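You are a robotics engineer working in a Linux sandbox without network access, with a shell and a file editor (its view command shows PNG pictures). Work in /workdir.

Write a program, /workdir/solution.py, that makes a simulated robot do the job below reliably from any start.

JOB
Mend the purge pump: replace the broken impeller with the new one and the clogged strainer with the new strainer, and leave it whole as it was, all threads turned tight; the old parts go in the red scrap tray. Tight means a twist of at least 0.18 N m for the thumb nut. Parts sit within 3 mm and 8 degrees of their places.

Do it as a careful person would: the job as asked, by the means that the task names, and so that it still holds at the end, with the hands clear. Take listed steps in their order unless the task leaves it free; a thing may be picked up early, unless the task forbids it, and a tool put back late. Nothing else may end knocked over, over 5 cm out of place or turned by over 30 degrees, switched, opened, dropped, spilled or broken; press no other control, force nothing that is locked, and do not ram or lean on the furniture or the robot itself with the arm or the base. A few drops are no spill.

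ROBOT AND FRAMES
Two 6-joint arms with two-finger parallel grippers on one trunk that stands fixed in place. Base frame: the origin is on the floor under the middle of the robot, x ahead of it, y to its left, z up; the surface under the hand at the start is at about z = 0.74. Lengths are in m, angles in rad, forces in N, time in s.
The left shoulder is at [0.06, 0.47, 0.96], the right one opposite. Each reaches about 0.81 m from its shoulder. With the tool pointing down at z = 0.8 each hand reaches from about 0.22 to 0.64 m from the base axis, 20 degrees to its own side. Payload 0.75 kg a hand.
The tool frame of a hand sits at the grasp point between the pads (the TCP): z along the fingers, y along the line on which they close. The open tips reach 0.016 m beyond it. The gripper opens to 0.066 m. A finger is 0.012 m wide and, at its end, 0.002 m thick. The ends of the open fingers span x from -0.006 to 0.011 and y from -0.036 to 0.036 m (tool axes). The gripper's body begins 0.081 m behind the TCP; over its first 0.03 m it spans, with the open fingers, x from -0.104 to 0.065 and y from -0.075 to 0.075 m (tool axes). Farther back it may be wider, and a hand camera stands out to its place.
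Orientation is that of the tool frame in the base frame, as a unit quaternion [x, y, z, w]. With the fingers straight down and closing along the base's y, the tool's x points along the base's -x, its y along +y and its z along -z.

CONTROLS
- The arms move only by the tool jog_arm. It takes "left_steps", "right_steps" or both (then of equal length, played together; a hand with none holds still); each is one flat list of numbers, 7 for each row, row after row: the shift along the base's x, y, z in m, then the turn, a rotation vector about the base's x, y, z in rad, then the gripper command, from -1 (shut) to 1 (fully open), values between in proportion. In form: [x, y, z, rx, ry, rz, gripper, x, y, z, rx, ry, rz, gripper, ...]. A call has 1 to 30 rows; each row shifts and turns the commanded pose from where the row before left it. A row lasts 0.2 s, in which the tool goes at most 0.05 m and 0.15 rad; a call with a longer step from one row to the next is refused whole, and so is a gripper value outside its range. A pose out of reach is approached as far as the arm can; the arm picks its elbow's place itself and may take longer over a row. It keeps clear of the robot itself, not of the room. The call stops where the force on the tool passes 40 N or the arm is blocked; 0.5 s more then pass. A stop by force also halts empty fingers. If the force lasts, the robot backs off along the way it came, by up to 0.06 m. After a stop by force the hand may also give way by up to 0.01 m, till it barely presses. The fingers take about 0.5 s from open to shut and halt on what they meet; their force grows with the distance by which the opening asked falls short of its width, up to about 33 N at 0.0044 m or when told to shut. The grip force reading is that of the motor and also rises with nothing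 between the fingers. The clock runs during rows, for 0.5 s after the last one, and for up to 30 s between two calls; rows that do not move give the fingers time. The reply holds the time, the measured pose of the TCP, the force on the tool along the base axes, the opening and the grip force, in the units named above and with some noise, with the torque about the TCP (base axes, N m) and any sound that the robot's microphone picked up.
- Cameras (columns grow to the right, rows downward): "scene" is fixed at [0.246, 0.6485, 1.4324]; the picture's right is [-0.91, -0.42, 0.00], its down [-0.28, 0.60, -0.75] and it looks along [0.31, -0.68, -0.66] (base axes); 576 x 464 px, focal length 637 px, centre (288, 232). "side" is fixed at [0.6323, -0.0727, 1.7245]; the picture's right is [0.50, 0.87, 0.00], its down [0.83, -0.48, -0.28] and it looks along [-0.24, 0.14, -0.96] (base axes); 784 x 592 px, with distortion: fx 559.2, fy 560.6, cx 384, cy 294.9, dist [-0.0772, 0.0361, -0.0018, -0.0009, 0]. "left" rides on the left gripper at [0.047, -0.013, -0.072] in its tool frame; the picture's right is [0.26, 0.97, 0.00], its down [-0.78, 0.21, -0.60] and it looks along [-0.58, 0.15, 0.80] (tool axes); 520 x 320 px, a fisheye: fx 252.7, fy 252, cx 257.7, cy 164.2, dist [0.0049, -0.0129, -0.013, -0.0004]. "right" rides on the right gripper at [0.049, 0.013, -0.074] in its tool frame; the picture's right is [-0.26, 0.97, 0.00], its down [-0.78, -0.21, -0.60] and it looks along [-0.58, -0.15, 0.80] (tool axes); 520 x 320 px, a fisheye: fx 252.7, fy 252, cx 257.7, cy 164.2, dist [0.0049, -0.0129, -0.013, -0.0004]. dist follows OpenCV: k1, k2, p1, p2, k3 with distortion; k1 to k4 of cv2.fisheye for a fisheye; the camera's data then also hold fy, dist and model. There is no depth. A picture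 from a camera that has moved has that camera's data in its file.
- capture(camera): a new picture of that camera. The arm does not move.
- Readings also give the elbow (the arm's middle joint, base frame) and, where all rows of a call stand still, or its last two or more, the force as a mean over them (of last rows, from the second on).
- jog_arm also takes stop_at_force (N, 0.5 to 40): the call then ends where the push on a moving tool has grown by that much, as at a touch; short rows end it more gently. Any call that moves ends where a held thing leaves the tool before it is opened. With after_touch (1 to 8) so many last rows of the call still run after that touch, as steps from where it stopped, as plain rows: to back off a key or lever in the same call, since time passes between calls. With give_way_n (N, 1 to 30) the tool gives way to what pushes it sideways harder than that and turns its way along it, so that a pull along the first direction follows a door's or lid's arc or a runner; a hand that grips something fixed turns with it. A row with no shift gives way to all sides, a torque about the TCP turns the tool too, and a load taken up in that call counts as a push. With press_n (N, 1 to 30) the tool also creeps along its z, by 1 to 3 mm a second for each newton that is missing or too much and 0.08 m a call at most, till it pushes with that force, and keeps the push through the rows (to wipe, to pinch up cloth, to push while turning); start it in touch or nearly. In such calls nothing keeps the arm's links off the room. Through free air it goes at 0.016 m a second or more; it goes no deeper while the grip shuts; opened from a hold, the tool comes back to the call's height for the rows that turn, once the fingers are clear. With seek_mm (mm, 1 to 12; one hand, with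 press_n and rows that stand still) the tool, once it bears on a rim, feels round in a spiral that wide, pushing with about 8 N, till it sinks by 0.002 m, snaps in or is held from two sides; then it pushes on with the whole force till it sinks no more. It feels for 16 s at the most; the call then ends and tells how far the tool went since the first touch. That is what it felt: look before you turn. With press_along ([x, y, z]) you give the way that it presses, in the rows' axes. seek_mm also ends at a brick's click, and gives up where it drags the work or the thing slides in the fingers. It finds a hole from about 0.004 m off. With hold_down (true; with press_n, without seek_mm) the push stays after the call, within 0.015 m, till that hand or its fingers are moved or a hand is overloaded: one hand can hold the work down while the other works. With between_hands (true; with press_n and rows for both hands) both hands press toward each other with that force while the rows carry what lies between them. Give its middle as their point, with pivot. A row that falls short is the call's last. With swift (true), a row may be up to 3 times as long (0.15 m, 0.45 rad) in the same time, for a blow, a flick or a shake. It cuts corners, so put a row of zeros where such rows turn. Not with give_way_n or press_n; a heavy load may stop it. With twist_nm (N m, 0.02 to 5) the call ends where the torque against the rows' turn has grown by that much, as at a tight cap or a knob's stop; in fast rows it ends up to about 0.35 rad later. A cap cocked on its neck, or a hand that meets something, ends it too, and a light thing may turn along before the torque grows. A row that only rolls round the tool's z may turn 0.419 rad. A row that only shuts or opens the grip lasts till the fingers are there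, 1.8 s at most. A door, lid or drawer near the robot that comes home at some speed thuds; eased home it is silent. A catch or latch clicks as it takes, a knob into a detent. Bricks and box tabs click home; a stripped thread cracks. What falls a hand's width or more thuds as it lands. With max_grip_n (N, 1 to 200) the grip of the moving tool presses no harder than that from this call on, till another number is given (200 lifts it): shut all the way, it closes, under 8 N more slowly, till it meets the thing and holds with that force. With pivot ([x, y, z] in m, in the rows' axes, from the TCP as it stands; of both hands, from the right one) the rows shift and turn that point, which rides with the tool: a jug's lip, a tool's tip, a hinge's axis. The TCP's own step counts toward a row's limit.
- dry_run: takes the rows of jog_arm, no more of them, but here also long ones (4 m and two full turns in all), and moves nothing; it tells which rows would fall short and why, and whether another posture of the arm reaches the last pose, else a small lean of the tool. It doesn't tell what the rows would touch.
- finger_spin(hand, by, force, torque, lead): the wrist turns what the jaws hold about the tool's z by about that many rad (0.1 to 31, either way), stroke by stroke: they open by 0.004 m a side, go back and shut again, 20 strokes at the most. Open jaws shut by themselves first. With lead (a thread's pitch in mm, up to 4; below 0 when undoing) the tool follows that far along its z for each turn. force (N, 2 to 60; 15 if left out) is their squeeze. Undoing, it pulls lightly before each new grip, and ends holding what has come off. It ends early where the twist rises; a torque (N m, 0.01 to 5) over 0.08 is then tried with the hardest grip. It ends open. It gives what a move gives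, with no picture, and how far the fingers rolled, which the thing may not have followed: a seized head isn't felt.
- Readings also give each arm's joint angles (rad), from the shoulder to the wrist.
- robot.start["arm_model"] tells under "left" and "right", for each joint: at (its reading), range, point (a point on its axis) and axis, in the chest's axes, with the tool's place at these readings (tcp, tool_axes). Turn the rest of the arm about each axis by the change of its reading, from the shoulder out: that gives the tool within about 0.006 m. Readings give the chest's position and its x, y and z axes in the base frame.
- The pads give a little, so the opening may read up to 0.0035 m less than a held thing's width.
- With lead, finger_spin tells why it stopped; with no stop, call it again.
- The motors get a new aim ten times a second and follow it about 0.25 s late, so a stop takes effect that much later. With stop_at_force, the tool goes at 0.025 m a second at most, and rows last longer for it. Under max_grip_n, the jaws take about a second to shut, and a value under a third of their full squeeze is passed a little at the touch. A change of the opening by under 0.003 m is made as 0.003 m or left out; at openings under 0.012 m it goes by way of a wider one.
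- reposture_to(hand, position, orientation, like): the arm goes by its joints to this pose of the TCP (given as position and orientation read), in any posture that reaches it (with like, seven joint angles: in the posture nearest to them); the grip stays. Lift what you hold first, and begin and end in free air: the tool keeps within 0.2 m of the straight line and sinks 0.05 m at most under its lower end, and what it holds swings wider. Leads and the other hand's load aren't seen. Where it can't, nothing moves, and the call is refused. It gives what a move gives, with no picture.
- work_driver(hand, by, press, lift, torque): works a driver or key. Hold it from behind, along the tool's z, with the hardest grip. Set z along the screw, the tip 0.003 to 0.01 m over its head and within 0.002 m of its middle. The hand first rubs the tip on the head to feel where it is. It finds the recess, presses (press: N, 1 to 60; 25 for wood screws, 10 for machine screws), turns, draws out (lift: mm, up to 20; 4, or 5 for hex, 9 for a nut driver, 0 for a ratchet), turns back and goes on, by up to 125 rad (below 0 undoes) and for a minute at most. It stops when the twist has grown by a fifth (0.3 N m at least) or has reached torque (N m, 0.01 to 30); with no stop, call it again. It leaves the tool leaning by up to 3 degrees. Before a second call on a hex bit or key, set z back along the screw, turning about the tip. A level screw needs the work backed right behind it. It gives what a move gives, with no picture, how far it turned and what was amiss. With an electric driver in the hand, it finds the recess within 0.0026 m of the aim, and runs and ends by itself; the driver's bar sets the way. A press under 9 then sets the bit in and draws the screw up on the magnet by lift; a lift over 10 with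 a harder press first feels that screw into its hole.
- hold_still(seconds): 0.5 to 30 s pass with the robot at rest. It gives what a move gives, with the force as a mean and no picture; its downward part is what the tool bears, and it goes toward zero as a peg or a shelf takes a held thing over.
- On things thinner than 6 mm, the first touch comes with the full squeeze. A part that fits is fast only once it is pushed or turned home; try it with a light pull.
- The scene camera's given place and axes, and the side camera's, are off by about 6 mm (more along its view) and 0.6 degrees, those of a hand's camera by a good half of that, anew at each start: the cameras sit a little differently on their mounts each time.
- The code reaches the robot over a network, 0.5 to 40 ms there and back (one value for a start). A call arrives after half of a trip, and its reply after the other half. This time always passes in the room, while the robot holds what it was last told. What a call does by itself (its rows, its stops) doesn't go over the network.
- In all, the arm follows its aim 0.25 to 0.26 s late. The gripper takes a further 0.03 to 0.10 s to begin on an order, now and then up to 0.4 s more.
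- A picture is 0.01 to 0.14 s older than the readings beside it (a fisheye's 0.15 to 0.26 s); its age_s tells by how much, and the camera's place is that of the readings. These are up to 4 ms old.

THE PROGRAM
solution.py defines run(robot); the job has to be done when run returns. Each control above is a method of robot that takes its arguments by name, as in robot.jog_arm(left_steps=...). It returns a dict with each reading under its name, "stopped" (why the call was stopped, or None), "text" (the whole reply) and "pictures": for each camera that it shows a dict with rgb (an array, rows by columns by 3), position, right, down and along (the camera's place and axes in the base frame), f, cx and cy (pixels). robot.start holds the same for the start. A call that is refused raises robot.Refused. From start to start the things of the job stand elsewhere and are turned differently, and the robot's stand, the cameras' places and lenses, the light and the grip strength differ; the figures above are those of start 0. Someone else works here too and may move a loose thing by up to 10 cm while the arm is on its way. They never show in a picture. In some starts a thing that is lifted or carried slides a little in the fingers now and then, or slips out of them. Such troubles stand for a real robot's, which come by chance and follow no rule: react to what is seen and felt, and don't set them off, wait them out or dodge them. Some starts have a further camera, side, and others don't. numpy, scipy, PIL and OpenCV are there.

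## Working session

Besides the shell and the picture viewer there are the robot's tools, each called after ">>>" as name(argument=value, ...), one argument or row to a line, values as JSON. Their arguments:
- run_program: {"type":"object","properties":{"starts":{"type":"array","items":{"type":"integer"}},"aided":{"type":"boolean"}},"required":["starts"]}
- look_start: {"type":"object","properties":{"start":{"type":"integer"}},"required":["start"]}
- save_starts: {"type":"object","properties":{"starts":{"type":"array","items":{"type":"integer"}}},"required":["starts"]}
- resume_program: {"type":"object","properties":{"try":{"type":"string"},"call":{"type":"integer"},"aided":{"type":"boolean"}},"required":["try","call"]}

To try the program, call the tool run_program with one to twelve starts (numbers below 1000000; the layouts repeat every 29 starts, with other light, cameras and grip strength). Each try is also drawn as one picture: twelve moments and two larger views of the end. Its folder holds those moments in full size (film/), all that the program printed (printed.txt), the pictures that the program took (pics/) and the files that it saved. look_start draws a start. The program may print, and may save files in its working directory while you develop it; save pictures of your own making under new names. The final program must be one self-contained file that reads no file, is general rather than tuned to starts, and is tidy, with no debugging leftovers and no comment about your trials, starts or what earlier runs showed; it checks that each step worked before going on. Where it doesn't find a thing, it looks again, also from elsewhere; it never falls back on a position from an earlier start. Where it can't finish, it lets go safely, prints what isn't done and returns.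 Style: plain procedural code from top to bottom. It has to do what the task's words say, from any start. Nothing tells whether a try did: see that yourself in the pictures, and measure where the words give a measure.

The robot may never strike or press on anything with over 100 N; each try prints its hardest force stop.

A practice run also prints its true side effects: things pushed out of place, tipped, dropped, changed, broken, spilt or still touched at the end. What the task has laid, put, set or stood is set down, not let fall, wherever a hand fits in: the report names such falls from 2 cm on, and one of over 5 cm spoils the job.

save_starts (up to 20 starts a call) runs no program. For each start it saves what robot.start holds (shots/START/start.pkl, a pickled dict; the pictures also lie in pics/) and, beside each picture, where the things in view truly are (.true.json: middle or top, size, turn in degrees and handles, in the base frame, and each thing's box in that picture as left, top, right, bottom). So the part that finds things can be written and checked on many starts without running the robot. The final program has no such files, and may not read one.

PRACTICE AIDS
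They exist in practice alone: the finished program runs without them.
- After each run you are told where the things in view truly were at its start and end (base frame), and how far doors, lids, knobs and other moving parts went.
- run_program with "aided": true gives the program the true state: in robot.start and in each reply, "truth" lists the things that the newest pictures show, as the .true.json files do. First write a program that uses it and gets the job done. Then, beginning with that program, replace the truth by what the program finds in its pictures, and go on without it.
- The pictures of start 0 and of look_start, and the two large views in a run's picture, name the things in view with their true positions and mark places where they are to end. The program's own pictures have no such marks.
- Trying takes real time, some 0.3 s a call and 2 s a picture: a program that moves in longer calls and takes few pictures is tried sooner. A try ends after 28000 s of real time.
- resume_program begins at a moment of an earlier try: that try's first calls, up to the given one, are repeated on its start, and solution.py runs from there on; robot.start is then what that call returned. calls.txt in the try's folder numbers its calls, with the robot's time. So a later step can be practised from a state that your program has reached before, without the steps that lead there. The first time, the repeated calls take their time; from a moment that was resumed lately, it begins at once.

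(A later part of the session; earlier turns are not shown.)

```bash
cd /workdir; cat runs/038_start158/printed.txt | tail -40; wc -l src/*.py; cat src/a_head.py
```

```text
Trouble trying to fit the new impeller: the new impeller does not show where it was
Trouble trying to fit the new impeller: the left arm can't go that way smoothly
Trouble trying to fit the new impeller: the left arm can't go that way smoothly
Trouble trying to fit the new impeller: the left arm can't go that way smoothly
Trouble trying to fit the new impeller: the left arm can't go that way smoothly
Trouble trying to fit the new impeller: the left arm can't go that way smoothly
Trouble trying to fit the new impeller: the left arm can't go that way smoothly
Trouble trying to let go safely: the left arm can't go that way smoothly
Trouble trying to let go safely: the left arm can't go that way smoothly
Trouble trying to let go safely: the left arm can't go that way smoothly
Trouble trying to let go safely: the left arm can't go that way smoothly
Trouble trying to let go safely: the left arm can't go that way smoothly
Trouble trying to let go safely: the left arm can't go that way smoothly
Trouble trying to let go safely: the left arm can't go that way smoothly
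Not done: fit the new impeller; put the clogged strainer in the tray; fit the new strainer; fit the cover; screw the left nut tight; screw the right nut tight; put the pump back in its place
  378 src/a_head.py
  384 src/b_vision.py
  121 src/c_look.py
  208 src/d_survey.py
  502 src/e_skills.py
  236 src/f_steps.py
 1829 total
"""Mend the purge pump: open it, swap the impeller and the strainer, and close it tight.

The arms are soft and their readings are some millimetres off, so every grasp and fit is
measured with the hand's own camera, by laying the outline of the thing over the picture.
Poses are 4 x 4 matrices. A thing's frame stands at its foot, with z up.
"""
from itertools import product
from types import SimpleNamespace

import cv2
import numpy as np
from numpy.linalg import inv, norm
from scipy.optimize import least_squares
from scipy.spatial.transform import Rotation

HANDS = ("left", "right")
SIDE = {"left": 1, "right": -1}
JOINTS = [0, 1, 3, 4, 5, 6]     # the readings of the six joints that move
DOWN = np.diag([-1.0, 1.0, -1.0])
OPEN = 0.066                    # widest opening of a gripper
TIP = 0.016                     # from the TCP to the fingertips
WRIST = 0.2                     # from the wrist to the TCP
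EASY_REACH = 0.545              # shoulder to wrist, seen from above, for steady work
FULL_REACH = 0.59               # shoulder to wrist at the most
BOARD = 0.749                   # height of the board that the things stand on
BOARD_HALF = np.array([0.317, 0.17])
CARRY = BOARD + 0.135           # height of the fingertips on the way
LEANS = (-0.6, 0.75)            # how far the tool can lean with its fingertips on the board
STEEP = 1.3                     # from this tilt the cover, stood on one end, comes down upright
STUD = 0.066                    # from the middle of the pump to each stud
PITCH = 0.001
THREAD = 0.006                  # how far a nut rises till it is free
STROKE = 1.8                    # how far the fingers can turn a nut beside the domes
TWIST = 0.22                    # a tight nut takes this torque, with the wrist's friction
FIRM = 0.17                     # the noisy readings have to pass it by that much in all

job = SimpleNamespace()         # the robot, its last reply and what is known of the things
arms = {}


class Trouble(Exception):
    """A step did not work."""


def altered(record, **changes):
    return SimpleNamespace(**{**vars(record), **changes})


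# ---------------------------------------------------------------- poses

def rot(vector):
    angle = norm(vector)
    if angle < 1e-12:
        return np.eye(3)
    x, y, z = np.asarray(vector) / angle
    cross = np.array([[0, -z, y], [z, 0, -x], [-y, x, 0]])
    return np.eye(3) + np.sin(angle) * cross + (1 - np.cos(angle)) * cross @ cross


def pose(axes, place):
    frame = np.eye(4)
    frame[:3, :3], frame[:3, 3] = axes, place
    return frame


def level(x, y, z, yaw=0.0):
    return pose(rot([0, 0, yaw]), [x, y, z])


def nudge(change):
    return pose(rot(change[3:]), change[:3])


def raised(frame, height):
    return level(0, 0, height) @ frame


def apply(frame, points):
    return np.asarray(points, float) @ frame[:3, :3].T + frame[:3, 3]


def gap(goal, frame):
    """The shift and the turn that take the frame to the goal."""
    turn = Rotation.from_matrix(goal[:3, :3] @ frame[:3, :3].T).as_rotvec()
    return np.r_[goal[:3, 3] - frame[:3, 3], turn]


def partway(frame, change, share):
    return pose(rot(change[3:] * share) @ frame[:3, :3], frame[:3, 3] + change[:3] * share)


def square(axes):
    return Rotation.from_matrix(axes).as_matrix()


def wrap(angle, period=2 * np.pi):
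    return (angle + period / 2) % period - period / 2


def yaw_of(frame):
    return np.arctan2(-frame[0, 1], frame[1, 1])


def tilt_of(frame):
    return np.arccos(np.clip(frame[2, 2], -1, 1))


def tips_at(place, yaw, lean=0.0):
    """The tool with its fingertips at a place; it leans back from the way that yaw points."""
    return pose(rot([0, 0, yaw]) @ rot([0, -lean, 0]) @ DOWN, place) @ level(0, 0, -TIP)


def fingertips(frame):
    return apply(frame, [0, 0, TIP])


# ---------------------------------------------------------------- the arms' geometry

def arm_model(start, hand):
    given, chest = start["arm_model"][hand], np.array(start["chest position"])
    tcp = pose(square(np.array(given["tool_axes"]).T), given["tcp"] + chest)
    point, axis = np.array(given["point"])[JOINTS] + chest, np.array(given["axis"])[JOINTS]
    axis /= norm(axis, axis=1)[:, None]
    sign = np.r_[np.ones(5), -np.sign(axis[5] @ tcp[:3, 2])]    # a positive roll unscrews
    point[5], axis[5] = tcp[:3, 3], -tcp[:3, 2]
    return SimpleNamespace(tcp=tcp, point=point, axis=axis, sign=sign,
                           at=np.array(given["at"])[JOINTS] * sign)


def forward(hand, angles):
    """The tool's pose and the Jacobian at these joint angles."""
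    model, frame, points, axes = arms[hand].model, np.eye(4), [], []
    for point, axis, angle in zip(model.point, model.axis, angles - model.at):
        points.append(apply(frame, point))
        axes.append(frame[:3, :3] @ axis)
        turn = rot(axis * angle)
        frame = frame @ pose(turn, point - turn @ point)
    frame = frame @ model.tcp
    return frame, np.vstack([np.cross(axes, frame[:3, 3] - points).T, np.transpose(axes)])


def inverse(hand, goal, angles):
    for _ in range(40):
        frame, jacobian = forward(hand, angles)
        miss = gap(goal, frame)
        if np.abs(miss).max() < 1e-7:
            break
        change = np.linalg.solve(jacobian.T @ jacobian + 1e-7 * np.eye(6), jacobian.T @ miss)
        angles = angles + change * min(1, 0.3 / np.abs(change).max())
    return angles


def joints(hand):
    return np.array(job.reply[hand + "_joint angles"])[JOINTS] * arms[hand].model.sign


def width(hand):
    return job.reply[hand + "_width"]


def errors(hand):
    """What is known of the errors of the six joint readings and of the camera's mount."""
    return job.state[12 * HANDS.index(hand):][:12]


def true_forward(hand, angles):
    return forward(hand, angles + errors(hand)[:6])


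def true_inverse(hand, goal, angles):
    offset = errors(hand)[:6]
    return inverse(hand, within_reach(hand, goal), angles + offset) - offset


def tool(hand):
    return true_forward(hand, joints(hand))[0]


def mount(hand):
    return nudge(errors(hand)[6:]) @ arms[hand].mount


def pump():
    return level(job.state[24], job.state[25], BOARD, job.state[26])


def learn(slopes, miss, noise):
    """A Kalman step on the errors of both arms and the place of the pump."""
    gain = job.doubt @ slopes.T @ inv(slopes @ job.doubt @ slopes.T + np.diag(np.square(noise)))
    job.state = job.state + gain @ miss
    job.doubt = job.doubt - gain @ slopes @ job.doubt


def shoulder(hand):
    return arms[hand].model.point[1]


def reach(hand, place):
    return norm(np.asarray(place)[..., :2] - shoulder(hand)[:2], axis=-1)


def outward(hand, place):
    return np.arctan2(place[1] - shoulder(hand)[1], place[0] - shoulder(hand)[0])


def lean_for(hand, place, yaw):
    """The least lean of the tool that keeps the wrist within easy reach."""
    for lean in np.arange(0, 0.7, 0.02):
        wrist = apply(tips_at(place, yaw, lean), [0, 0, -WRIST])
        if reach(hand, wrist) < EASY_REACH + 0.14 * max(0, lean - 0.45):
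            break
    return lean


def within_reach(hand, goal):
    """The goal, drawn level towards the shoulder as far as the arm's length asks."""
    wrist = apply(goal, [0, 0, -WRIST]) - shoulder(hand)
    excess = max(0, 1 - np.sqrt(FULL_REACH ** 2 - wrist[2] ** 2) / norm(wrist[:2]))
    return level(*(-excess * wrist[:2]), 0) @ goal


def leeway(hand, goal):
    """How far elbow and wrist are from awkward angles in this pose; below zero it is a bad one."""
    angles = wrap(inverse(hand, goal, joints(hand)))
    elbow, twist, bend, roll = angles[2:]
    if norm(gap(goal, forward(hand, angles)[0])) > 1e-4:
        return -1
    return min(elbow - 0.6, 0.3 * (1.5 - abs(twist)), bend - 0.45, 1.85 - bend, 2.7 - abs(roll))


# ---------------------------------------------------------------- moving

def send(hand, aims, **options):
    """Jog through joint aims; a plain number among them is a new opening of the fingers."""
    arm, rows = arms[hand], []
    for aim in aims:
        if np.isscalar(aim):
            arm.opening, aim = aim, arm.aim
        start = forward(hand, arm.aim)[0]
        if np.array_equal(aim[:5], arm.aim[:5]):
            change = np.r_[0, 0, 0, start[:3, 2] * (arm.aim[5] - aim[5])]
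            count = int(norm(change) / 0.415) + 1
        else:
            change = gap(forward(hand, aim)[0], start)
            count = int(max(norm(change[:3]) / 0.049, norm(change[3:]) / 0.149)) + 1
        rows += [[*(change / count), 2 * arm.opening / OPEN - 1]] * count
        arm.aim = aim
    for first in range(0, len(rows), 30):
        steps = {hand + "_steps": np.ravel(rows[first:first + 30]).tolist()}
        job.reply = job.robot.jog_arm(**steps, **options)
        if job.reply["stopped"] or "out of reach" in job.reply["text"]:
            arm.load = 0
            arm.aim = aim_for(hand, joints(hand))
            raise Trouble(f"the {hand} arm {job.reply['stopped'] or 'fell short'}")


def aim_for(hand, angles, way=0):
    """The aim that holds these angles against the sag, or drives them one way against friction."""
    frame, jacobian = forward(hand, angles)
    tool_lever = np.cross(jacobian[3:].T, frame[:3, 2])[:, 2]
    arm_lever = jacobian[2] - WRIST * tool_lever
    sag = arm_lever * [0, 0.0414, 0.0204, 0, 0, 0] + tool_lever * [0, 0, 0, 0.005, 0.005, 0]
    play = np.array([0.0021, 0.0024 - 0.0243 * arm_lever[1], 0.0056, 0.0021, 0.0024, 0.0014])
    return angles + sag + way * play + arms[hand].load * (jacobian[2] / 220 + 0.033 * way * play)


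def follow(hand, path, press=False):
    """Drive the joints along a path; then ease off, unless the hand is to keep pressing."""
    arm, way, aims = arms[hand], np.zeros(6), []
    for before, angles in zip([joints(hand)] + path, path):
        if np.abs(angles - before)[:5].max() > 0.6 or angles[2] < 0.45:
            raise Trouble(f"the {hand} arm can't go that way smoothly")
        way = np.where(np.abs(angles - before) > 3e-4, np.sign(angles - before), way)
        aims.append(aim_for(hand, angles, way))
    send(hand, aims + aims[-1:] + ([] if press else [aim_for(hand, path[-1])]))
    if not press:       # the sum of the rows drifts off the true command; the joints tell by how much
        arm.aim = arm.aim + 0.12 * np.clip(aim_for(hand, joints(hand)) - arm.aim, -0.03, 0.03)


def move(hand, *goals, speed=0.15, opening=None, press=False):
    """Take the tool through these poses on straight lines; empty fingers open on the way."""
    if opening and not arms[hand].held:
        arms[hand].opening = opening
    start, path = tool(hand), [joints(hand)]
    for goal in goals:
        goal = within_reach(hand, goal)
        change, first = gap(goal, start), len(path)
        count = int(max(norm(change[:3]) / (0.2 * speed), norm(change[3:]) / 0.12)) + 1
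        for share in np.arange(1, count + 1) / count:
            path.append(true_inverse(hand, partway(start, change, share), path[-1]))
        rolls = np.linspace(path[first - 1][5], wrap(path[-1][5]), count + 1)[1:]
        for angles, roll in zip(path[first:], rolls):
            angles[5] = roll
        start = goal
    follow(hand, path[1:], press)


def tip_state(hand, angles):
    """Pose and Jacobian of the point between the fingertips."""
    frame, jacobian = true_forward(hand, angles)
    jacobian[:3] += np.cross(jacobian[3:].T, TIP * frame[:3, 2]).T
    return frame @ level(0, 0, TIP), jacobian


def creep(hand, goal, press=False, speed=0.02):
    """A short way by shoulder and wrist alone; friction keeps the other joints still."""
    angles, path = joints(hand), []
    start, end = fingertips(tool(hand)), fingertips(goal)
    for place in np.linspace(start, end, int(norm(end - start) / (0.2 * speed)) + 2)[1:]:
        angles = angles.copy()
        for _ in range(2):
            frame, jacobian = tip_state(hand, angles)
            angles[[1, 3, 4]] += np.linalg.solve(jacobian[:3, [1, 3, 4]], place - frame[:3, 3])
        path.append(angles)
    follow(hand, path, press)


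def settle(hand, goal, across=0.001, height=0.002, tilt=0.03, yaw=0.03, tries=5):
    """Correct the tool's pose till the fingertips are that near to where the goal has them."""
    extra = np.zeros(6)
    for attempt in range(tries):
        angles = joints(hand)
        frame, jacobian = tip_state(hand, angles)
        miss = gap(goal @ level(0, 0, TIP), frame)
        if norm(miss[3:5]) > tilt and attempt < tries - 2:
            rows, used = range(6), range(6)
        elif abs(miss[2]) > height:
            rows, used = [0, 1, 2, 5], [1, 3, 4, 5]
        elif norm(miss[:2]) > across or abs(miss[5]) > yaw:
            rows, used = [0, 1, 5], [3, 4, 5]
        else:
            return
        change = np.zeros(6)
        change[used] = np.linalg.solve(jacobian[np.ix_(rows, used)], miss[rows])
        change *= (np.abs(change) > 0.0015) * min(1, 0.2 / np.abs(change).max())
        follow(hand, [angles + change + extra * ((change + extra) * change > 0)])
        extra += 0.35 * (angles + change - joints(hand)) * (change != 0)


def relax(hand):
    send(hand, [aim_for(hand, joints(hand))])


def rolled(hand, roll):
    return np.r_[arms[hand].aim[:5], roll]


def overhead(frame):
    return raised(frame, max(0, CARRY - fingertips(frame)[2]))


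def other(hand):
    return HANDS[hand == "left"]


def travel(hand, goal, opening=None):
    """Up, over everything on the board, and down to the goal; an idle hand makes way first."""
    if not arms[other(hand)].parked and not arms[other(hand)].load:
        park(other(hand))
    fly(hand, goal, opening)


def fly(hand, goal, opening):
    arms[hand].parked = False
    if overhead(tool(hand))[2, 3] > tool(hand)[2, 3] + 0.01:
        move(hand, overhead(tool(hand)), speed=0.1)
    move(hand, overhead(goal), overhead(goal), goal, opening=opening)


def park(hand):
    fly(hand, tips_at([0.28, 0.42 * SIDE[hand], 0.98], 0), OPEN)
    arms[hand].parked = True


def working_first():
    return sorted(HANDS, key=lambda hand: arms[hand].parked)
```

```bash
cd /workdir; tail -60 runs/038_start158/calls.txt | cut -c1-250; ls runs/038_start158 runs/038_start158/pics | tail -30
```

```text
400 633.4 s jog_arm
401 634.6 s jog_arm
402 635.8 s jog_arm
403 638.8 s jog_arm
404 640.5 s jog_arm
405 640.5 s capture
406 643.1 s jog_arm
407 643.1 s capture
408 645.2 s jog_arm
409 646.7 s jog_arm
410 648.1 s jog_arm
411 649.2 s jog_arm
412 650.4 s jog_arm
413 652.5 s jog_arm
414 652.5 s capture
415 655.0 s jog_arm
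416 655.1 s capture
417 657.0 s jog_arm
418 658.5 s jog_arm
419 660.1 s jog_arm
420 661.2 s jog_arm
421 662.5 s jog_arm
422 665.0 s jog_arm
423 665.0 s capture
424 667.4 s jog_arm
425 667.4 s capture
426 669.4 s jog_arm
427 670.9 s jog_arm
428 672.3 s jog_arm
429 673.4 s jog_arm
430 674.5 s jog_arm
431 675.3 s jog_arm
432 676.0 s jog_arm
433 676.8 s jog_arm
434 677.5 s jog_arm
435 678.3 s jog_arm
436 679.0 s jog_arm
437 679.8 s jog_arm
438 680.5 s jog_arm
439 681.3 s jog_arm
440 682.0 s jog_arm
441 684.5 s jog_arm
442 685.3 s jog_arm
443 686.4 s jog_arm
444 687.2 s jog_arm
445 688.3 s jog_arm
446 694.3 s jog_arm
447 694.4 s capture
448 696.2 s jog_arm
449 697.7 s jog_arm
450 698.5 s jog_arm
451 699.2 s jog_arm
452 700.8 s jog_arm
453 702.9 s jog_arm
454 703.9 s jog_arm
455 705.2 s jog_arm
456 705.9 s jog_arm
457 707.1 s jog_arm
458 707.9 s jog_arm
459 709.1 s jog_arm
416_left.json
416_left.png
418_left.json
418_left.png
423_left.json
423_left.png
425_left.json
425_left.png
431_left.json
431_left.png
433_left.json
433_left.png
444_left.json
444_left.png
446_left.json
446_left.png
454_left.json
454_left.png
456_left.json
456_left.png
464_left.json
464_left.png
466_left.json
466_left.png
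473_left.json
473_left.png
475_left.json
475_left.png
498_left.json
498_left.png
```

```bash
cd /workdir; cat src/e_skills.py
```

```text
# ---------------------------------------------------------------- choosing grasps and places

def room_at(points, *ignored):
    """How far each point is from the nearest thing on the board. The tray's walls always count."""
    room = distance(pump_shape(), pump(), points)
    for thing in loose_things():
        if not any(thing is each for each in ignored):
            room = np.minimum(room, distance(thing.shape, thing.pose, points))
    return np.minimum(room, distance(TRAY_WALLS, job.tray.pose, points))


def hand_points(opening):
    """Points on the fingers and on the gripper's body, in the tool's frame."""
    body = lattice(-0.104, 0.065, 0.075, 0.01875)
    points = [*body.reshape(-1, 3) - [0, 0, 0.075], *body[::3, ::2].reshape(-1, 3) - [0, 0, 0.125]]
    for back in np.linspace(0, 0.06, 7):
        points += [(x, side * (opening / 2 + 0.002 + 0.43 * back), TIP - back)
                   for x in (0.008 + 0.25 * back, -0.002 - 0.35 * back) for side in (-1, 1)]
    return np.array(points)


def footprint(solids):
    return np.vstack(hulls_of(solids[:1]))[::2] * [1, 1, 0]


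def inside_board(points):
    return (BOARD_HALF - np.abs(apply(inv(job.board), points)[..., :2])).min(-1)


def among_clutter(points):
    """Whether any of the points is low down beyond an end of the board, where other things lie."""
    local = apply(inv(job.board), points)
    return ((np.abs(local[..., 0]) > BOARD_HALF[0] + 0.005) & (local[..., 2] < 0.05)).any(-1)


def board_places(hand):
    places = apply(job.board, lattice(-BOARD_HALF[0], *BOARD_HALF, 0.01).reshape(-1, 3))
    return places[(np.abs(reach(hand, places) - 0.42) < 0.13) & (places[:, 0] > 0.28)]


def lengthwise(hand):
    """The yaw that points from this hand's end of the pump to its middle."""
    return yaw_of(pump()) + np.pi * (hand == "right")


def yaw_on_pump(part):
    """The yaw at which the fingers have room beside the part in its seat."""
    if part.kind == "cover":
        return yaw_of(pump()) + np.pi / 2
    if part.kind == "nut":
        return lengthwise(part.hand) + STROKE / 2
    if part.kind == "end":
        return lengthwise(part.hand)
    return outward(part.hand, apply(pump(), part.seat))


def lean_on_pump(part):
    return 0 if part.kind == "nut" else lean_for(part.hand, apply(pump(), part.seat), yaw_on_pump(part))


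def grasp(part, frame, yaw, lean):
    return tips_at(apply(frame, [0, 0, part.grip]), yaw, lean) @ level(-part.inset, 0, part.depth)


def carrying(part, frame, yaw):
    """The tool's pose that puts the held part at a frame. A round part may take any yaw."""
    hold = arms[part.hand].hold
    if part.kind != "cover":
        frame = level(*frame[:3, 3], yaw - yaw_of(inv(hold)))
    return frame @ inv(hold)


def free_spot(part, leans=None):
    """A pose on the bare board for the part, with room for the leaning hand and for the cover."""
    hand, best, leans = part.hand, -np.inf, leans or [lean_on_pump(part)]
    places, points = board_places(hand), hand_points(part.opening)
    spare = np.full(len(places), np.inf)
    if part.kind == "nut" and job.cover.where == "pump":
        spare = distance(job.cover.shape, free_spot(job.cover), places) - 0.03
    for yaw in -SIDE[hand] * np.arange(-0.5, 1.8, 0.26):
        frame = level(0, 0, 0, yaw - np.pi / 2)
        base = places[:, None] + apply(frame, footprint(part.shape))
        grasps = [grasp(part, frame, yaw_of(frame) + part.turn, lean) for lean in leans]
        fingers = places[:, None] + np.vstack([apply(each, points) for each in grasps])
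        room = np.min([inside_board(base).min(1) + part.overhang, room_at(base, part).min(1),
                       room_at(fingers, part).min(1) + 0.01, spare], 0)
        merit = np.minimum(room, 0.05) - 0.05 * np.abs(reach(hand, places) - 0.44)
        merit += 0.08 * np.minimum(inside_board(places), 0.12) - 0.05 * among_clutter(fingers)
        merit -= 0.002 * abs(yaw + 0.6 * SIDE[hand]) + (room < 0.002)
        merit -= 0.2 * np.maximum(reach((part.owner or part).hand, places) - 0.55, 0)
        merit -= np.cos(yaw_of(grasps[0]) - outward(hand, places.T)) < -0.55
        for lean, each in zip(leans, grasps):
            wrists = places + apply(each, [0, 0, -WRIST])
            merit -= abs(lean) * np.maximum(np.abs(reach(hand, wrists) - 0.43) - 0.08, 0)
        place = level(*places[merit.argmax()])
        merit += sum(0.2 * min(leeway(hand, place @ each), 0.1) for each in grasps if part.owner)
        if merit.max() > best:
            best, choice = merit.max(), place @ frame
    if best < -0.5:
        raise Trouble(f"there is no room on the board for the {part.name}")
    return choice


# ---------------------------------------------------------------- taking and placing

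def short_of(goal, height):
    """The pose from which the open fingers slide down to the goal."""
    return level(*height * ([0, 0, 1] - goal[2, 1] * goal[:3, 1])) @ goal


def close_in(part, see, goal_for):
    """Bring the open fingers down round a part, looking on the way; give back its pose."""
    hand, above = part.hand, max(solid.high for solid in part.shape) - part.grip + 0.01
    move(hand, short_of(goal_for(see(0.007)), above + 0.003), opening=part.opening)
    goal = goal_for(see(0.003))
    settle(hand, short_of(goal, above), across=0.0013, height=0.004)
    creep(hand, goal)
    found = see(0.002)
    settle(hand, goal_for(found), height=0.0015)
    return found


def take_hold(part, found):
    arm = arms[part.hand]
    send(part.hand, [0.0])
    if not grips(part):
        raise Trouble(f"the fingers did not close on the {part.name}")
    arm.hold = inv(tool(part.hand)) @ found
    arm.hold[1, 3] -= apply(arm.hold, [0, 0, part.grip])[1]
    arm.held, part.where = part, "hand"


def let_go(part, where):
    arm = arms[part.hand]
    relax(part.hand)
    frame = tool(part.hand) @ arm.hold
    part.where, part.pose, arm.held = where, level(*frame[:3, 3], yaw_of(frame)), None
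    send(part.hand, [part.opening])


def foot(part, frame):
    """Where the foot of the held part is in a frame."""
    return (inv(frame) @ tool(part.hand) @ arms[part.hand].hold)[:3, 3]


def foot_height(part, frame):
    return foot(part, frame)[2]


def reach_on_pump(part, yaw, lean):
    """Bring the fingers round a part that sits on the pump; give back its pose."""
    travel(part.hand, raised(grasp(part, seat_of(part, pump()), yaw, lean), 0.05), opening=OPEN)
    pump_may_have_moved()
    return close_in(part, lambda doubt: seat_of(part, see_pump(part.hand, doubt)),
                    lambda frame: grasp(part, frame, yaw, lean))


def draw_out(part):
    """Lift the held part out of its seat in short pulls, too weak to lift the pump along."""
    stuck = 0
    while foot_height(part, pump()) < part.entry + 0.004:
        before = foot_height(part, pump())
        creep(part.hand, raised(tool(part.hand), 0.01), speed=0.012)
        stuck += foot_height(part, pump()) < before + 0.003
        if stuck == 2:
            let_go(part, "pump")
            part.rise = max(0, part.rise - PITCH)       # a nut needs another turn
            raise Trouble(f"the {part.name} does not come free")
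    look(part.hand)


def take_from_board(part, least_lean):
    """Take a part with at least that lean, from a side where there is room."""
    hand, place, choices = part.hand, part.pose[:3, 3], []
    for turn in np.linspace(-1.4, 1.4, 15):
        yaw = yaw_of(part.pose) + np.pi / 2 if part.kind == "cover" else outward(hand, place) + turn
        lean = max(least_lean, lean_for(hand, place, yaw))
        frame = grasp(part, part.pose, yaw, lean)
        room = room_at(apply(frame, hand_points(part.opening)), part).min()
        short = norm(gap(within_reach(hand, frame), frame))
        choices.append((min(room, 0.015) - 0.004 * abs(turn) - 10 * short, yaw, lean))
    yaw, lean = max(choices)[1:]
    travel(hand, raised(grasp(part, part.pose, yaw, lean), 0.05), opening=part.opening)
    take_hold(part, close_in(part, lambda doubt: see_loose(hand, part, doubt),
                             lambda frame: grasp(part, frame, yaw, lean)))
    creep(hand, raised(tool(hand), 0.012))
    look(hand)


def set_down(part, frame, where):
    """Lower the held part to a frame till it bears there, and let go."""
    hand, yaw = part.hand, yaw_of(frame) + np.pi / 2
    travel(hand, raised(carrying(part, frame, yaw), 0.04))
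    look(hand)
    goal = carrying(part, frame, yaw)
    move(hand, raised(goal, 0.008), speed=0.06)
    for _ in range(3):
        creep(hand, raised(tool(hand), -foot_height(part, frame) - 0.002), press=True)
        if foot_height(part, frame) < 0.004:
            let_go(part, where)
            move(hand, raised(tool(hand), 0.03), speed=0.06)
            return
    raise Trouble(f"something is in the way under the {part.name}")


def press_home(part, over):
    """Press the held part down till it sinks no more. Turning helps a nut over its stud's tip."""
    hand, rest = part.hand, part.seat[2] + part.rise
    for _ in range(8):
        before = foot_height(part, pump())
        creep(hand, over(max(min(before, part.entry) - 0.006, rest - 0.004)), press=True)
        note('press', hand, pump())
        if part.kind == "nut" and foot_height(part, pump()) > rest + 0.002:
            roll = max(arms[hand].aim[5] - 0.6, stroke_ends(hand)[0])
            send(hand, 2 * [rolled(hand, roll)])
            note('twiddle', hand, pump())
        if before - foot_height(part, pump()) < 0.001:
            return


def fit_in(part):
    """Lower the held part into its seat; where it lands on the rim, lift it and aim anew."""
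    hand, yaw = part.hand, yaw_on_pump(part)

    def over(height):
        return carrying(part, seat_of(part, found @ aside, height), yaw)

    found, aside = pump(), level(0, 0.04 * (part.kind == "cover"), 0)
    travel(hand, over(0.115))
    pump_may_have_moved()
    found, aside = see_pump(hand, 0.006), np.eye(4)
    move(hand, over(0.115), over(part.entry + 0.008), speed=0.08)
    for x, y in ((0, 0), (0, 0), (0, -1), (1, 0), (-1, 0), (0, 1)):
        found, aside = see_pump(hand, 0.002), level(0.001 * x, 0.001 * y, 0)
        settle(hand, over(part.entry + 0.005), across=0.0006, yaw=0.006 if part.kind == "cover" else 0.1)
        note('hover', hand, found)
        press_home(part, over)
        found = see_pump(hand, 0.002)
        note('seen', hand, found)
        *offset, height = foot(part, seat_of(part, found))
        if height < 0.003:
            part.aside = np.clip(offset, -part.play, part.play)
            let_go(part, "pump")
            return
        creep(hand, over(part.entry + 0.006))
    set_down(part, free_spot(part), "board")
    raise Trouble(f"the {part.name} does not go into its seat")


# ---------------------------------------------------------------- parts that have fallen

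def look_in_seat(part):
    """See whether the part has dropped into its seat."""
    hand, part.rise, part.aside = part.hand, THREAD * (part.kind == "nut"), (0, 0)
    goal = grasp(part, seat_of(part, pump()), yaw_on_pump(part), lean_on_pump(part))
    travel(hand, raised(goal, 0.06), OPEN)
    view, part.where = look(hand), "pump"
    found = locate(view, pump_shape(), pump(), [0.007] * 3 + [0.035] * 3, tool(hand))[0]
    doubt = [0.0005] * 3 + [0.005] * 3
    found, score = locate(view, part.shape, seat_of(part, found), doubt, ground="any")
    if score < 0.45 or not tinted(view, part, found):
        part.where = "fallen"


def handles(part, hand):
    """Ways to hold a fallen part, each a stand-in for it with its yaws and leans: a tall part
    as usual, a round part by its widest ring, and the upturned cover across either end."""
    body, yaws = part.shape[0], np.arange(24) * np.pi / 12
    usual = altered(part, hand=hand, owner=part, entry=part.pose[2, 3] - BOARD + 0.015)
    for yaw in yaws if part.kind != "nut" else ():
        yield usual if body.round else altered(usual, turn=yaw), [yaw], np.linspace(*LEANS, 10)
    wide = altered(usual, width=2 * body.half[1] - 0.001, opening=2 * body.half[1] + 0.012,
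                   grip=(body.low + body.high) / 2, depth=0.005)
    if body.round:
        for depth in (0.001, 0.005):
            yield altered(wide, depth=depth), yaws, np.linspace(-np.pi, np.pi, 65)
        return
    for side, turn in product((-1, 1), (0, np.pi)):
        x = body.middle[0] - 0.071 * side
        end = altered(wide, kind="end", turn=turn, shape=shifted(part.shape, -x, 0, 0),
                      pose=part.pose @ level(x, 0, 0))
        yield end, [turn], side * np.cos(turn) * np.linspace(2.4, 2.7, 7)


def choose_handle(part):
    """The stand-in and grasp that turn the part most nearly upright, where the hand has room."""
    floor, choices = lowest(part.shape, part.pose), []
    floor = floor if floor < BOARD + 0.012 else BOARD
    for handle, yaws, leans in [each for hand in HANDS for each in handles(part, hand)]:
        points = np.array([hand_points(handle.opening), hand_points(handle.width)])
        for yaw, lean in product(yaws, leans):
            goal = handle.pose @ grasp(handle, np.eye(4), yaw, lean)
            wrist = apply(goal, [0, 0, -WRIST])
            if goal[2, 2] > -0.69 or abs(reach(handle.hand, wrist) - 0.435) > 0.14 or wrist[0] < 0.23:
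                continue
            placed = apply(goal, points)
            room = np.minimum(room_at(placed, part, job.tray), placed[..., 2] - floor).min(0)
            crowded = (np.maximum(1 - room / (0.005 - 0.1 * points[0, :, 2]), 0) ** 2).sum()
            cost = max(abs(lean - np.clip(lean, *LEANS)), 0.1) + 0.6 * (handle.hand != part.hand)
            cost += 0.5 * crowded + 1.5 * among_clutter(placed[0])
            cost += 0.3 * goal[2, 2] + 2 * goal[2, 1] ** 2 + 0.1 * (handle.depth == 0.001)
            if crowded < 4:
                choices.append((cost, handle, goal))
    for cost, handle, goal in sorted(choices, key=lambda choice: choice[0]):
        if leeway(handle.hand, goal) > -0.05:
            return handle, goal
    raise Trouble(f"no hand gets at the {part.name}")


def tip_over(end, place, lean):
    """Stand the cover's far end on the board, and lower the held end like the page of a book."""
    length, yaw = 2.1 * end.shape[0].middle[0], yaw_of(place) + end.turn
    frames = [place @ pose(rot([0, np.sign(length) * STEEP * share, 0]), [length, 0, -0.003 * share])
              @ level(-length, 0, 0) for share in np.linspace(1, 0.03, 9)]
    goals = [grasp(end, frame, yaw, lean * tilt_of(frame) / STEEP) for frame in frames]
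    travel(end.hand, raised(grasp(end, frames[0], yaw, 0), 0.06))
    move(end.hand, raised(goals[0], 0.03))
    move(end.hand, *goals, speed=0.04, press=True)


def lay_down(handle, leans=LEANS):
    """Lay a part that had fallen on a free spot, as nearly upright as the hand may lean."""
    hand, part, hold = handle.hand, handle.owner, arms[handle.hand].hold
    tilt, lean = min((tilt_of(tips_at(0, 0, lean) @ hold), lean) for lean in np.linspace(*leans, 55))
    move(hand, raised(overhead(tool(hand)), 0.075 * (handle.kind == "end")), speed=0.1)
    move(hand, tips_at(fingertips(tool(hand)), yaw_of(tool(hand))))
    if handle.kind == "end" and lean:
        tip_over(handle, free_spot(handle, [lean, 0]), lean + np.sign(lean) * (tilt - STEEP))
    else:
        place = free_spot(handle, LEANS if tilt > 0.3 else [lean, 0])
        goal = grasp(handle, place, yaw_of(place) + handle.turn, lean)
        height = goal[2, 3] + BOARD - min(lowest(handle.shape, goal @ hold), fingertips(goal)[2] - 0.004)
        travel(hand, raised(goal, height - goal[2, 3] + 0.015))
        for _ in range(2):
            creep(hand, raised(tool(hand), height - tool(hand)[2, 3] - 0.001), press=True)
    let_go(handle, "board")
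    move(hand, raised(tool(hand), 0.04), speed=0.06)
    part.pose = handle.pose
    if tilt < 0.1 and hand == part.hand:
        part.where = "board"
        see_loose(hand, part, 0.004)


def stand_up(part):
    handle, goal = choose_handle(part)
    local = inv(handle.pose) @ goal
    travel(handle.hand, short_of(goal, 0.03) @ level(0, 0, -0.025), handle.opening)
    found = close_in(handle, lambda doubt: see_lying(handle, doubt), lambda frame: frame @ local)
    take_hold(handle, found)
    part.where = "fallen"
    draw_out(handle)
    x, y = apply(inv(pump()) @ found, middle_of(handle.shape))[:2]
    if abs(x) < 0.11 and abs(y) < 0.1:      # out from under the pump's hose barbs
        move(handle.hand, level(*pump()[:3, :3] @ [0, 0.02 * np.sign(y), 0.01]) @ tool(handle.hand))
    lay_down(handle)


# ---------------------------------------------------------------- the nuts

def stroke_ends(hand):
    """The two rolls between which the fingers stay clear of the domes."""
    middle = joints(hand)[5] + wrap(lengthwise(hand) - yaw_of(tool(hand)))
    middle = np.clip(middle, -2.95 + STROKE / 2, 2.95 - STROKE / 2)
    return middle - STROKE / 2, middle + STROKE / 2


def back_stroke(nut, roll):
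    """The aims that unwind the wrist, open the fingers and take them round to that roll."""
    return [rolled(nut.hand, joints(nut.hand)[5]), nut.opening, rolled(nut.hand, roll)]


def centre_on_nut(nut):
    """Open the fingers and set them true on the nut; give back how high it is seen to stand."""
    hand, aims = nut.hand, back_stroke(nut, stroke_ends(nut.hand)[1])
    send(hand, aims + aims[-1:])
    found, rise = see_nut(nut)
    note('nut', hand, found, 'rise %.1f seen %.1f' % (nut.rise * 1000, 1000 * rise))
    settle(hand, grasp(nut, seat_of(nut, found), yaw_of(tool(hand)), 0), height=0.002, tries=4)
    return rise


def grip_nut(nut, roll):
    send(nut.hand, back_stroke(nut, roll) + [0.0])
    if not grips(nut):
        raise Trouble(f"the fingers did not close on the {nut.name}")


def turn_nut(nut, roll):
    """Turn the gripped nut to that roll; give back the torque that it sets against tightening."""
    hand = nut.hand
    nut.rise = np.clip(nut.rise + PITCH * (roll - joints(hand)[5]) / (2 * np.pi), 0, THREAD)
    send(hand, [rolled(hand, roll)], twist_nm=0.8)
    note('stroke', hand, pump())
    return job.reply[hand + "_ft_torque"][2]


def unscrew(nut):
    """Turn the nut between the fingers off its thread, unless it is loose; give back its pose."""
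    turns = (THREAD - nut.rise) / PITCH + 0.8 * (nut.rise < THREAD)
    for left in reversed(range(int(turns * 2 * np.pi / STROKE))):
        low, high = stroke_ends(nut.hand)
        grip_nut(nut, low)
        turn_nut(nut, high)
        if left % 4 == 0:
            centre_on_nut(nut)
    return seat_of(nut, pump())


def screw_down(nut):
    """Run the nut down, and near the cover go by small steps till it has firmly resisted."""
    excess = 0
    for stroke in range(40):
        if stroke % 4 == 0:
            nut.rise = np.clip((nut.rise + centre_on_nut(nut)) / 2, 0, THREAD)
        low, roll = stroke_ends(nut.hand)
        grip_nut(nut, roll)
        step = STROKE if nut.rise > 0.0007 else 0.3
        while roll > low and excess < FIRM:
            roll = max(low, roll - step)
            twist = turn_nut(nut, roll)
            excess += max(0, twist - TWIST)
            step = 0.12 if twist > 0.6 * TWIST else 0.3
        if excess >= FIRM:
            if centre_on_nut(nut) < 0.001:
                nut.rise = 0.0
                return
            break
    raise Trouble(f"the {nut.name} does not come tight on the cover")


# ---------------------------------------------------------------- shifting the pump

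def nut_reach(frame):
    return max(reach(nut.hand, apply(frame, nut.seat)) for nut in job.nuts)


def handy_pose():
    """The nearest pose of the pump in which each hand reaches its nut upright."""
    shifts, best = lattice(-0.1, 0.1, 0.1, 0.005).reshape(-1, 3), np.inf
    for turn in np.arange(-0.7, 0.71, 0.07):
        frame = pump() @ level(0, 0, 0, turn)
        cost = norm(shifts, axis=1) + 0.15 * abs(turn)
        for nut in job.nuts:
            cost += 10 * np.maximum(reach(nut.hand, apply(frame, nut.seat) + shifts) - 0.548, 0)
        for thing in loose_things():
            points = apply(thing.pose, footprint(thing.shape)) - shifts[:, None]
            cost += 15 * np.maximum(0.025 - distance(PUMP_BASE[:1], frame, points).min(1), 0)
        cost -= np.minimum(inside_board(apply(frame, footprint(PUMP_BASE)) + shifts[:, None]).min(1), 0)
        if cost.min() < best:
            best, goal = cost.min(), level(*shifts[cost.argmin()]) @ frame
    return goal


def steady_board(hand, away_from):
    """Press the shut fingers on a bare spot of the board."""
    places = board_places(hand)
    places = places[(inside_board(places) > 0.025) & (room_at(places) > 0.04)]
    place = places[norm(places - away_from, axis=1).argmax()]
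    travel(hand, raised(tips_at(place, 0), 0.012), opening=0.001)
    creep(hand, raised(tips_at(place, 0), -0.002), press=True)
    arms[hand].load = -14
    creep(hand, raised(tool(hand), -0.001), press=True)
    note('steady', hand, level(*place))


def shift_pump(goal):
    """Slide the pump by its nearer end, taking some of its weight; the other hand holds the board."""
    end = min(job.ends, key=lambda end: reach(end.hand, apply(pump() + goal, end.seat) / 2))
    hand, yaw = end.hand, yaw_on_pump(end)
    lean = 0.15 + max(lean_for(hand, apply(frame, end.seat), yaw + gap(frame, pump())[5])
                      for frame in (pump(), goal))
    steady_board(other(hand), (pump() + goal)[:3, 3] / 2)
    found = reach_on_pump(end, yaw, lean) @ inv(seat_of(end, np.eye(4)))
    send(hand, [0.0])
    if not grips(end):
        raise Trouble("the fingers did not close on the pump")
    start, hold, path, lag = tool(hand), inv(found) @ tool(hand), [joints(hand)], np.zeros(6)
    change = gap(goal @ hold, start) * [1, 1, 0, 0, 0, 1]
    length = norm(change[:3]) + 0.05 * abs(change[5])
    arms[hand].load, job.pump_known = 7, False
    for share in np.minimum(np.arange(0.008, length + 0.07, 0.008) / length, 1):
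        angles = true_inverse(hand, raised(partway(start, change, share), 0.001), joints(hand))
        path = list(np.linspace(path[-1], angles + lag, 3)[1:])
        follow(hand, path, press=True)
        lag += (angles - joints(hand)) * [0.5, 0, 0, 0.5, 0.5, 0.5]
        rest = change - gap(tool(hand), start)
        note('drag', hand, None, np.round(rest * 1000), job.reply[hand + '_wrist_force'])
        if norm(rest[:2]) + 0.05 * abs(rest[5]) < 0.005:
            break
    arms[hand].load = 0
    relax(hand)
    frame = tool(hand) @ inv(hold)
    job.state[24:] = frame[0, 3], frame[1, 3], yaw_of(frame)
    send(hand, [OPEN])
    move(hand, raised(tool(hand), 0.06), speed=0.06)
    arms[other(hand)].load = 0
    park(other(hand))
    pump_may_have_moved(0.01)
    see_pump(hand, 0.007)
    job.pump_known = True
```

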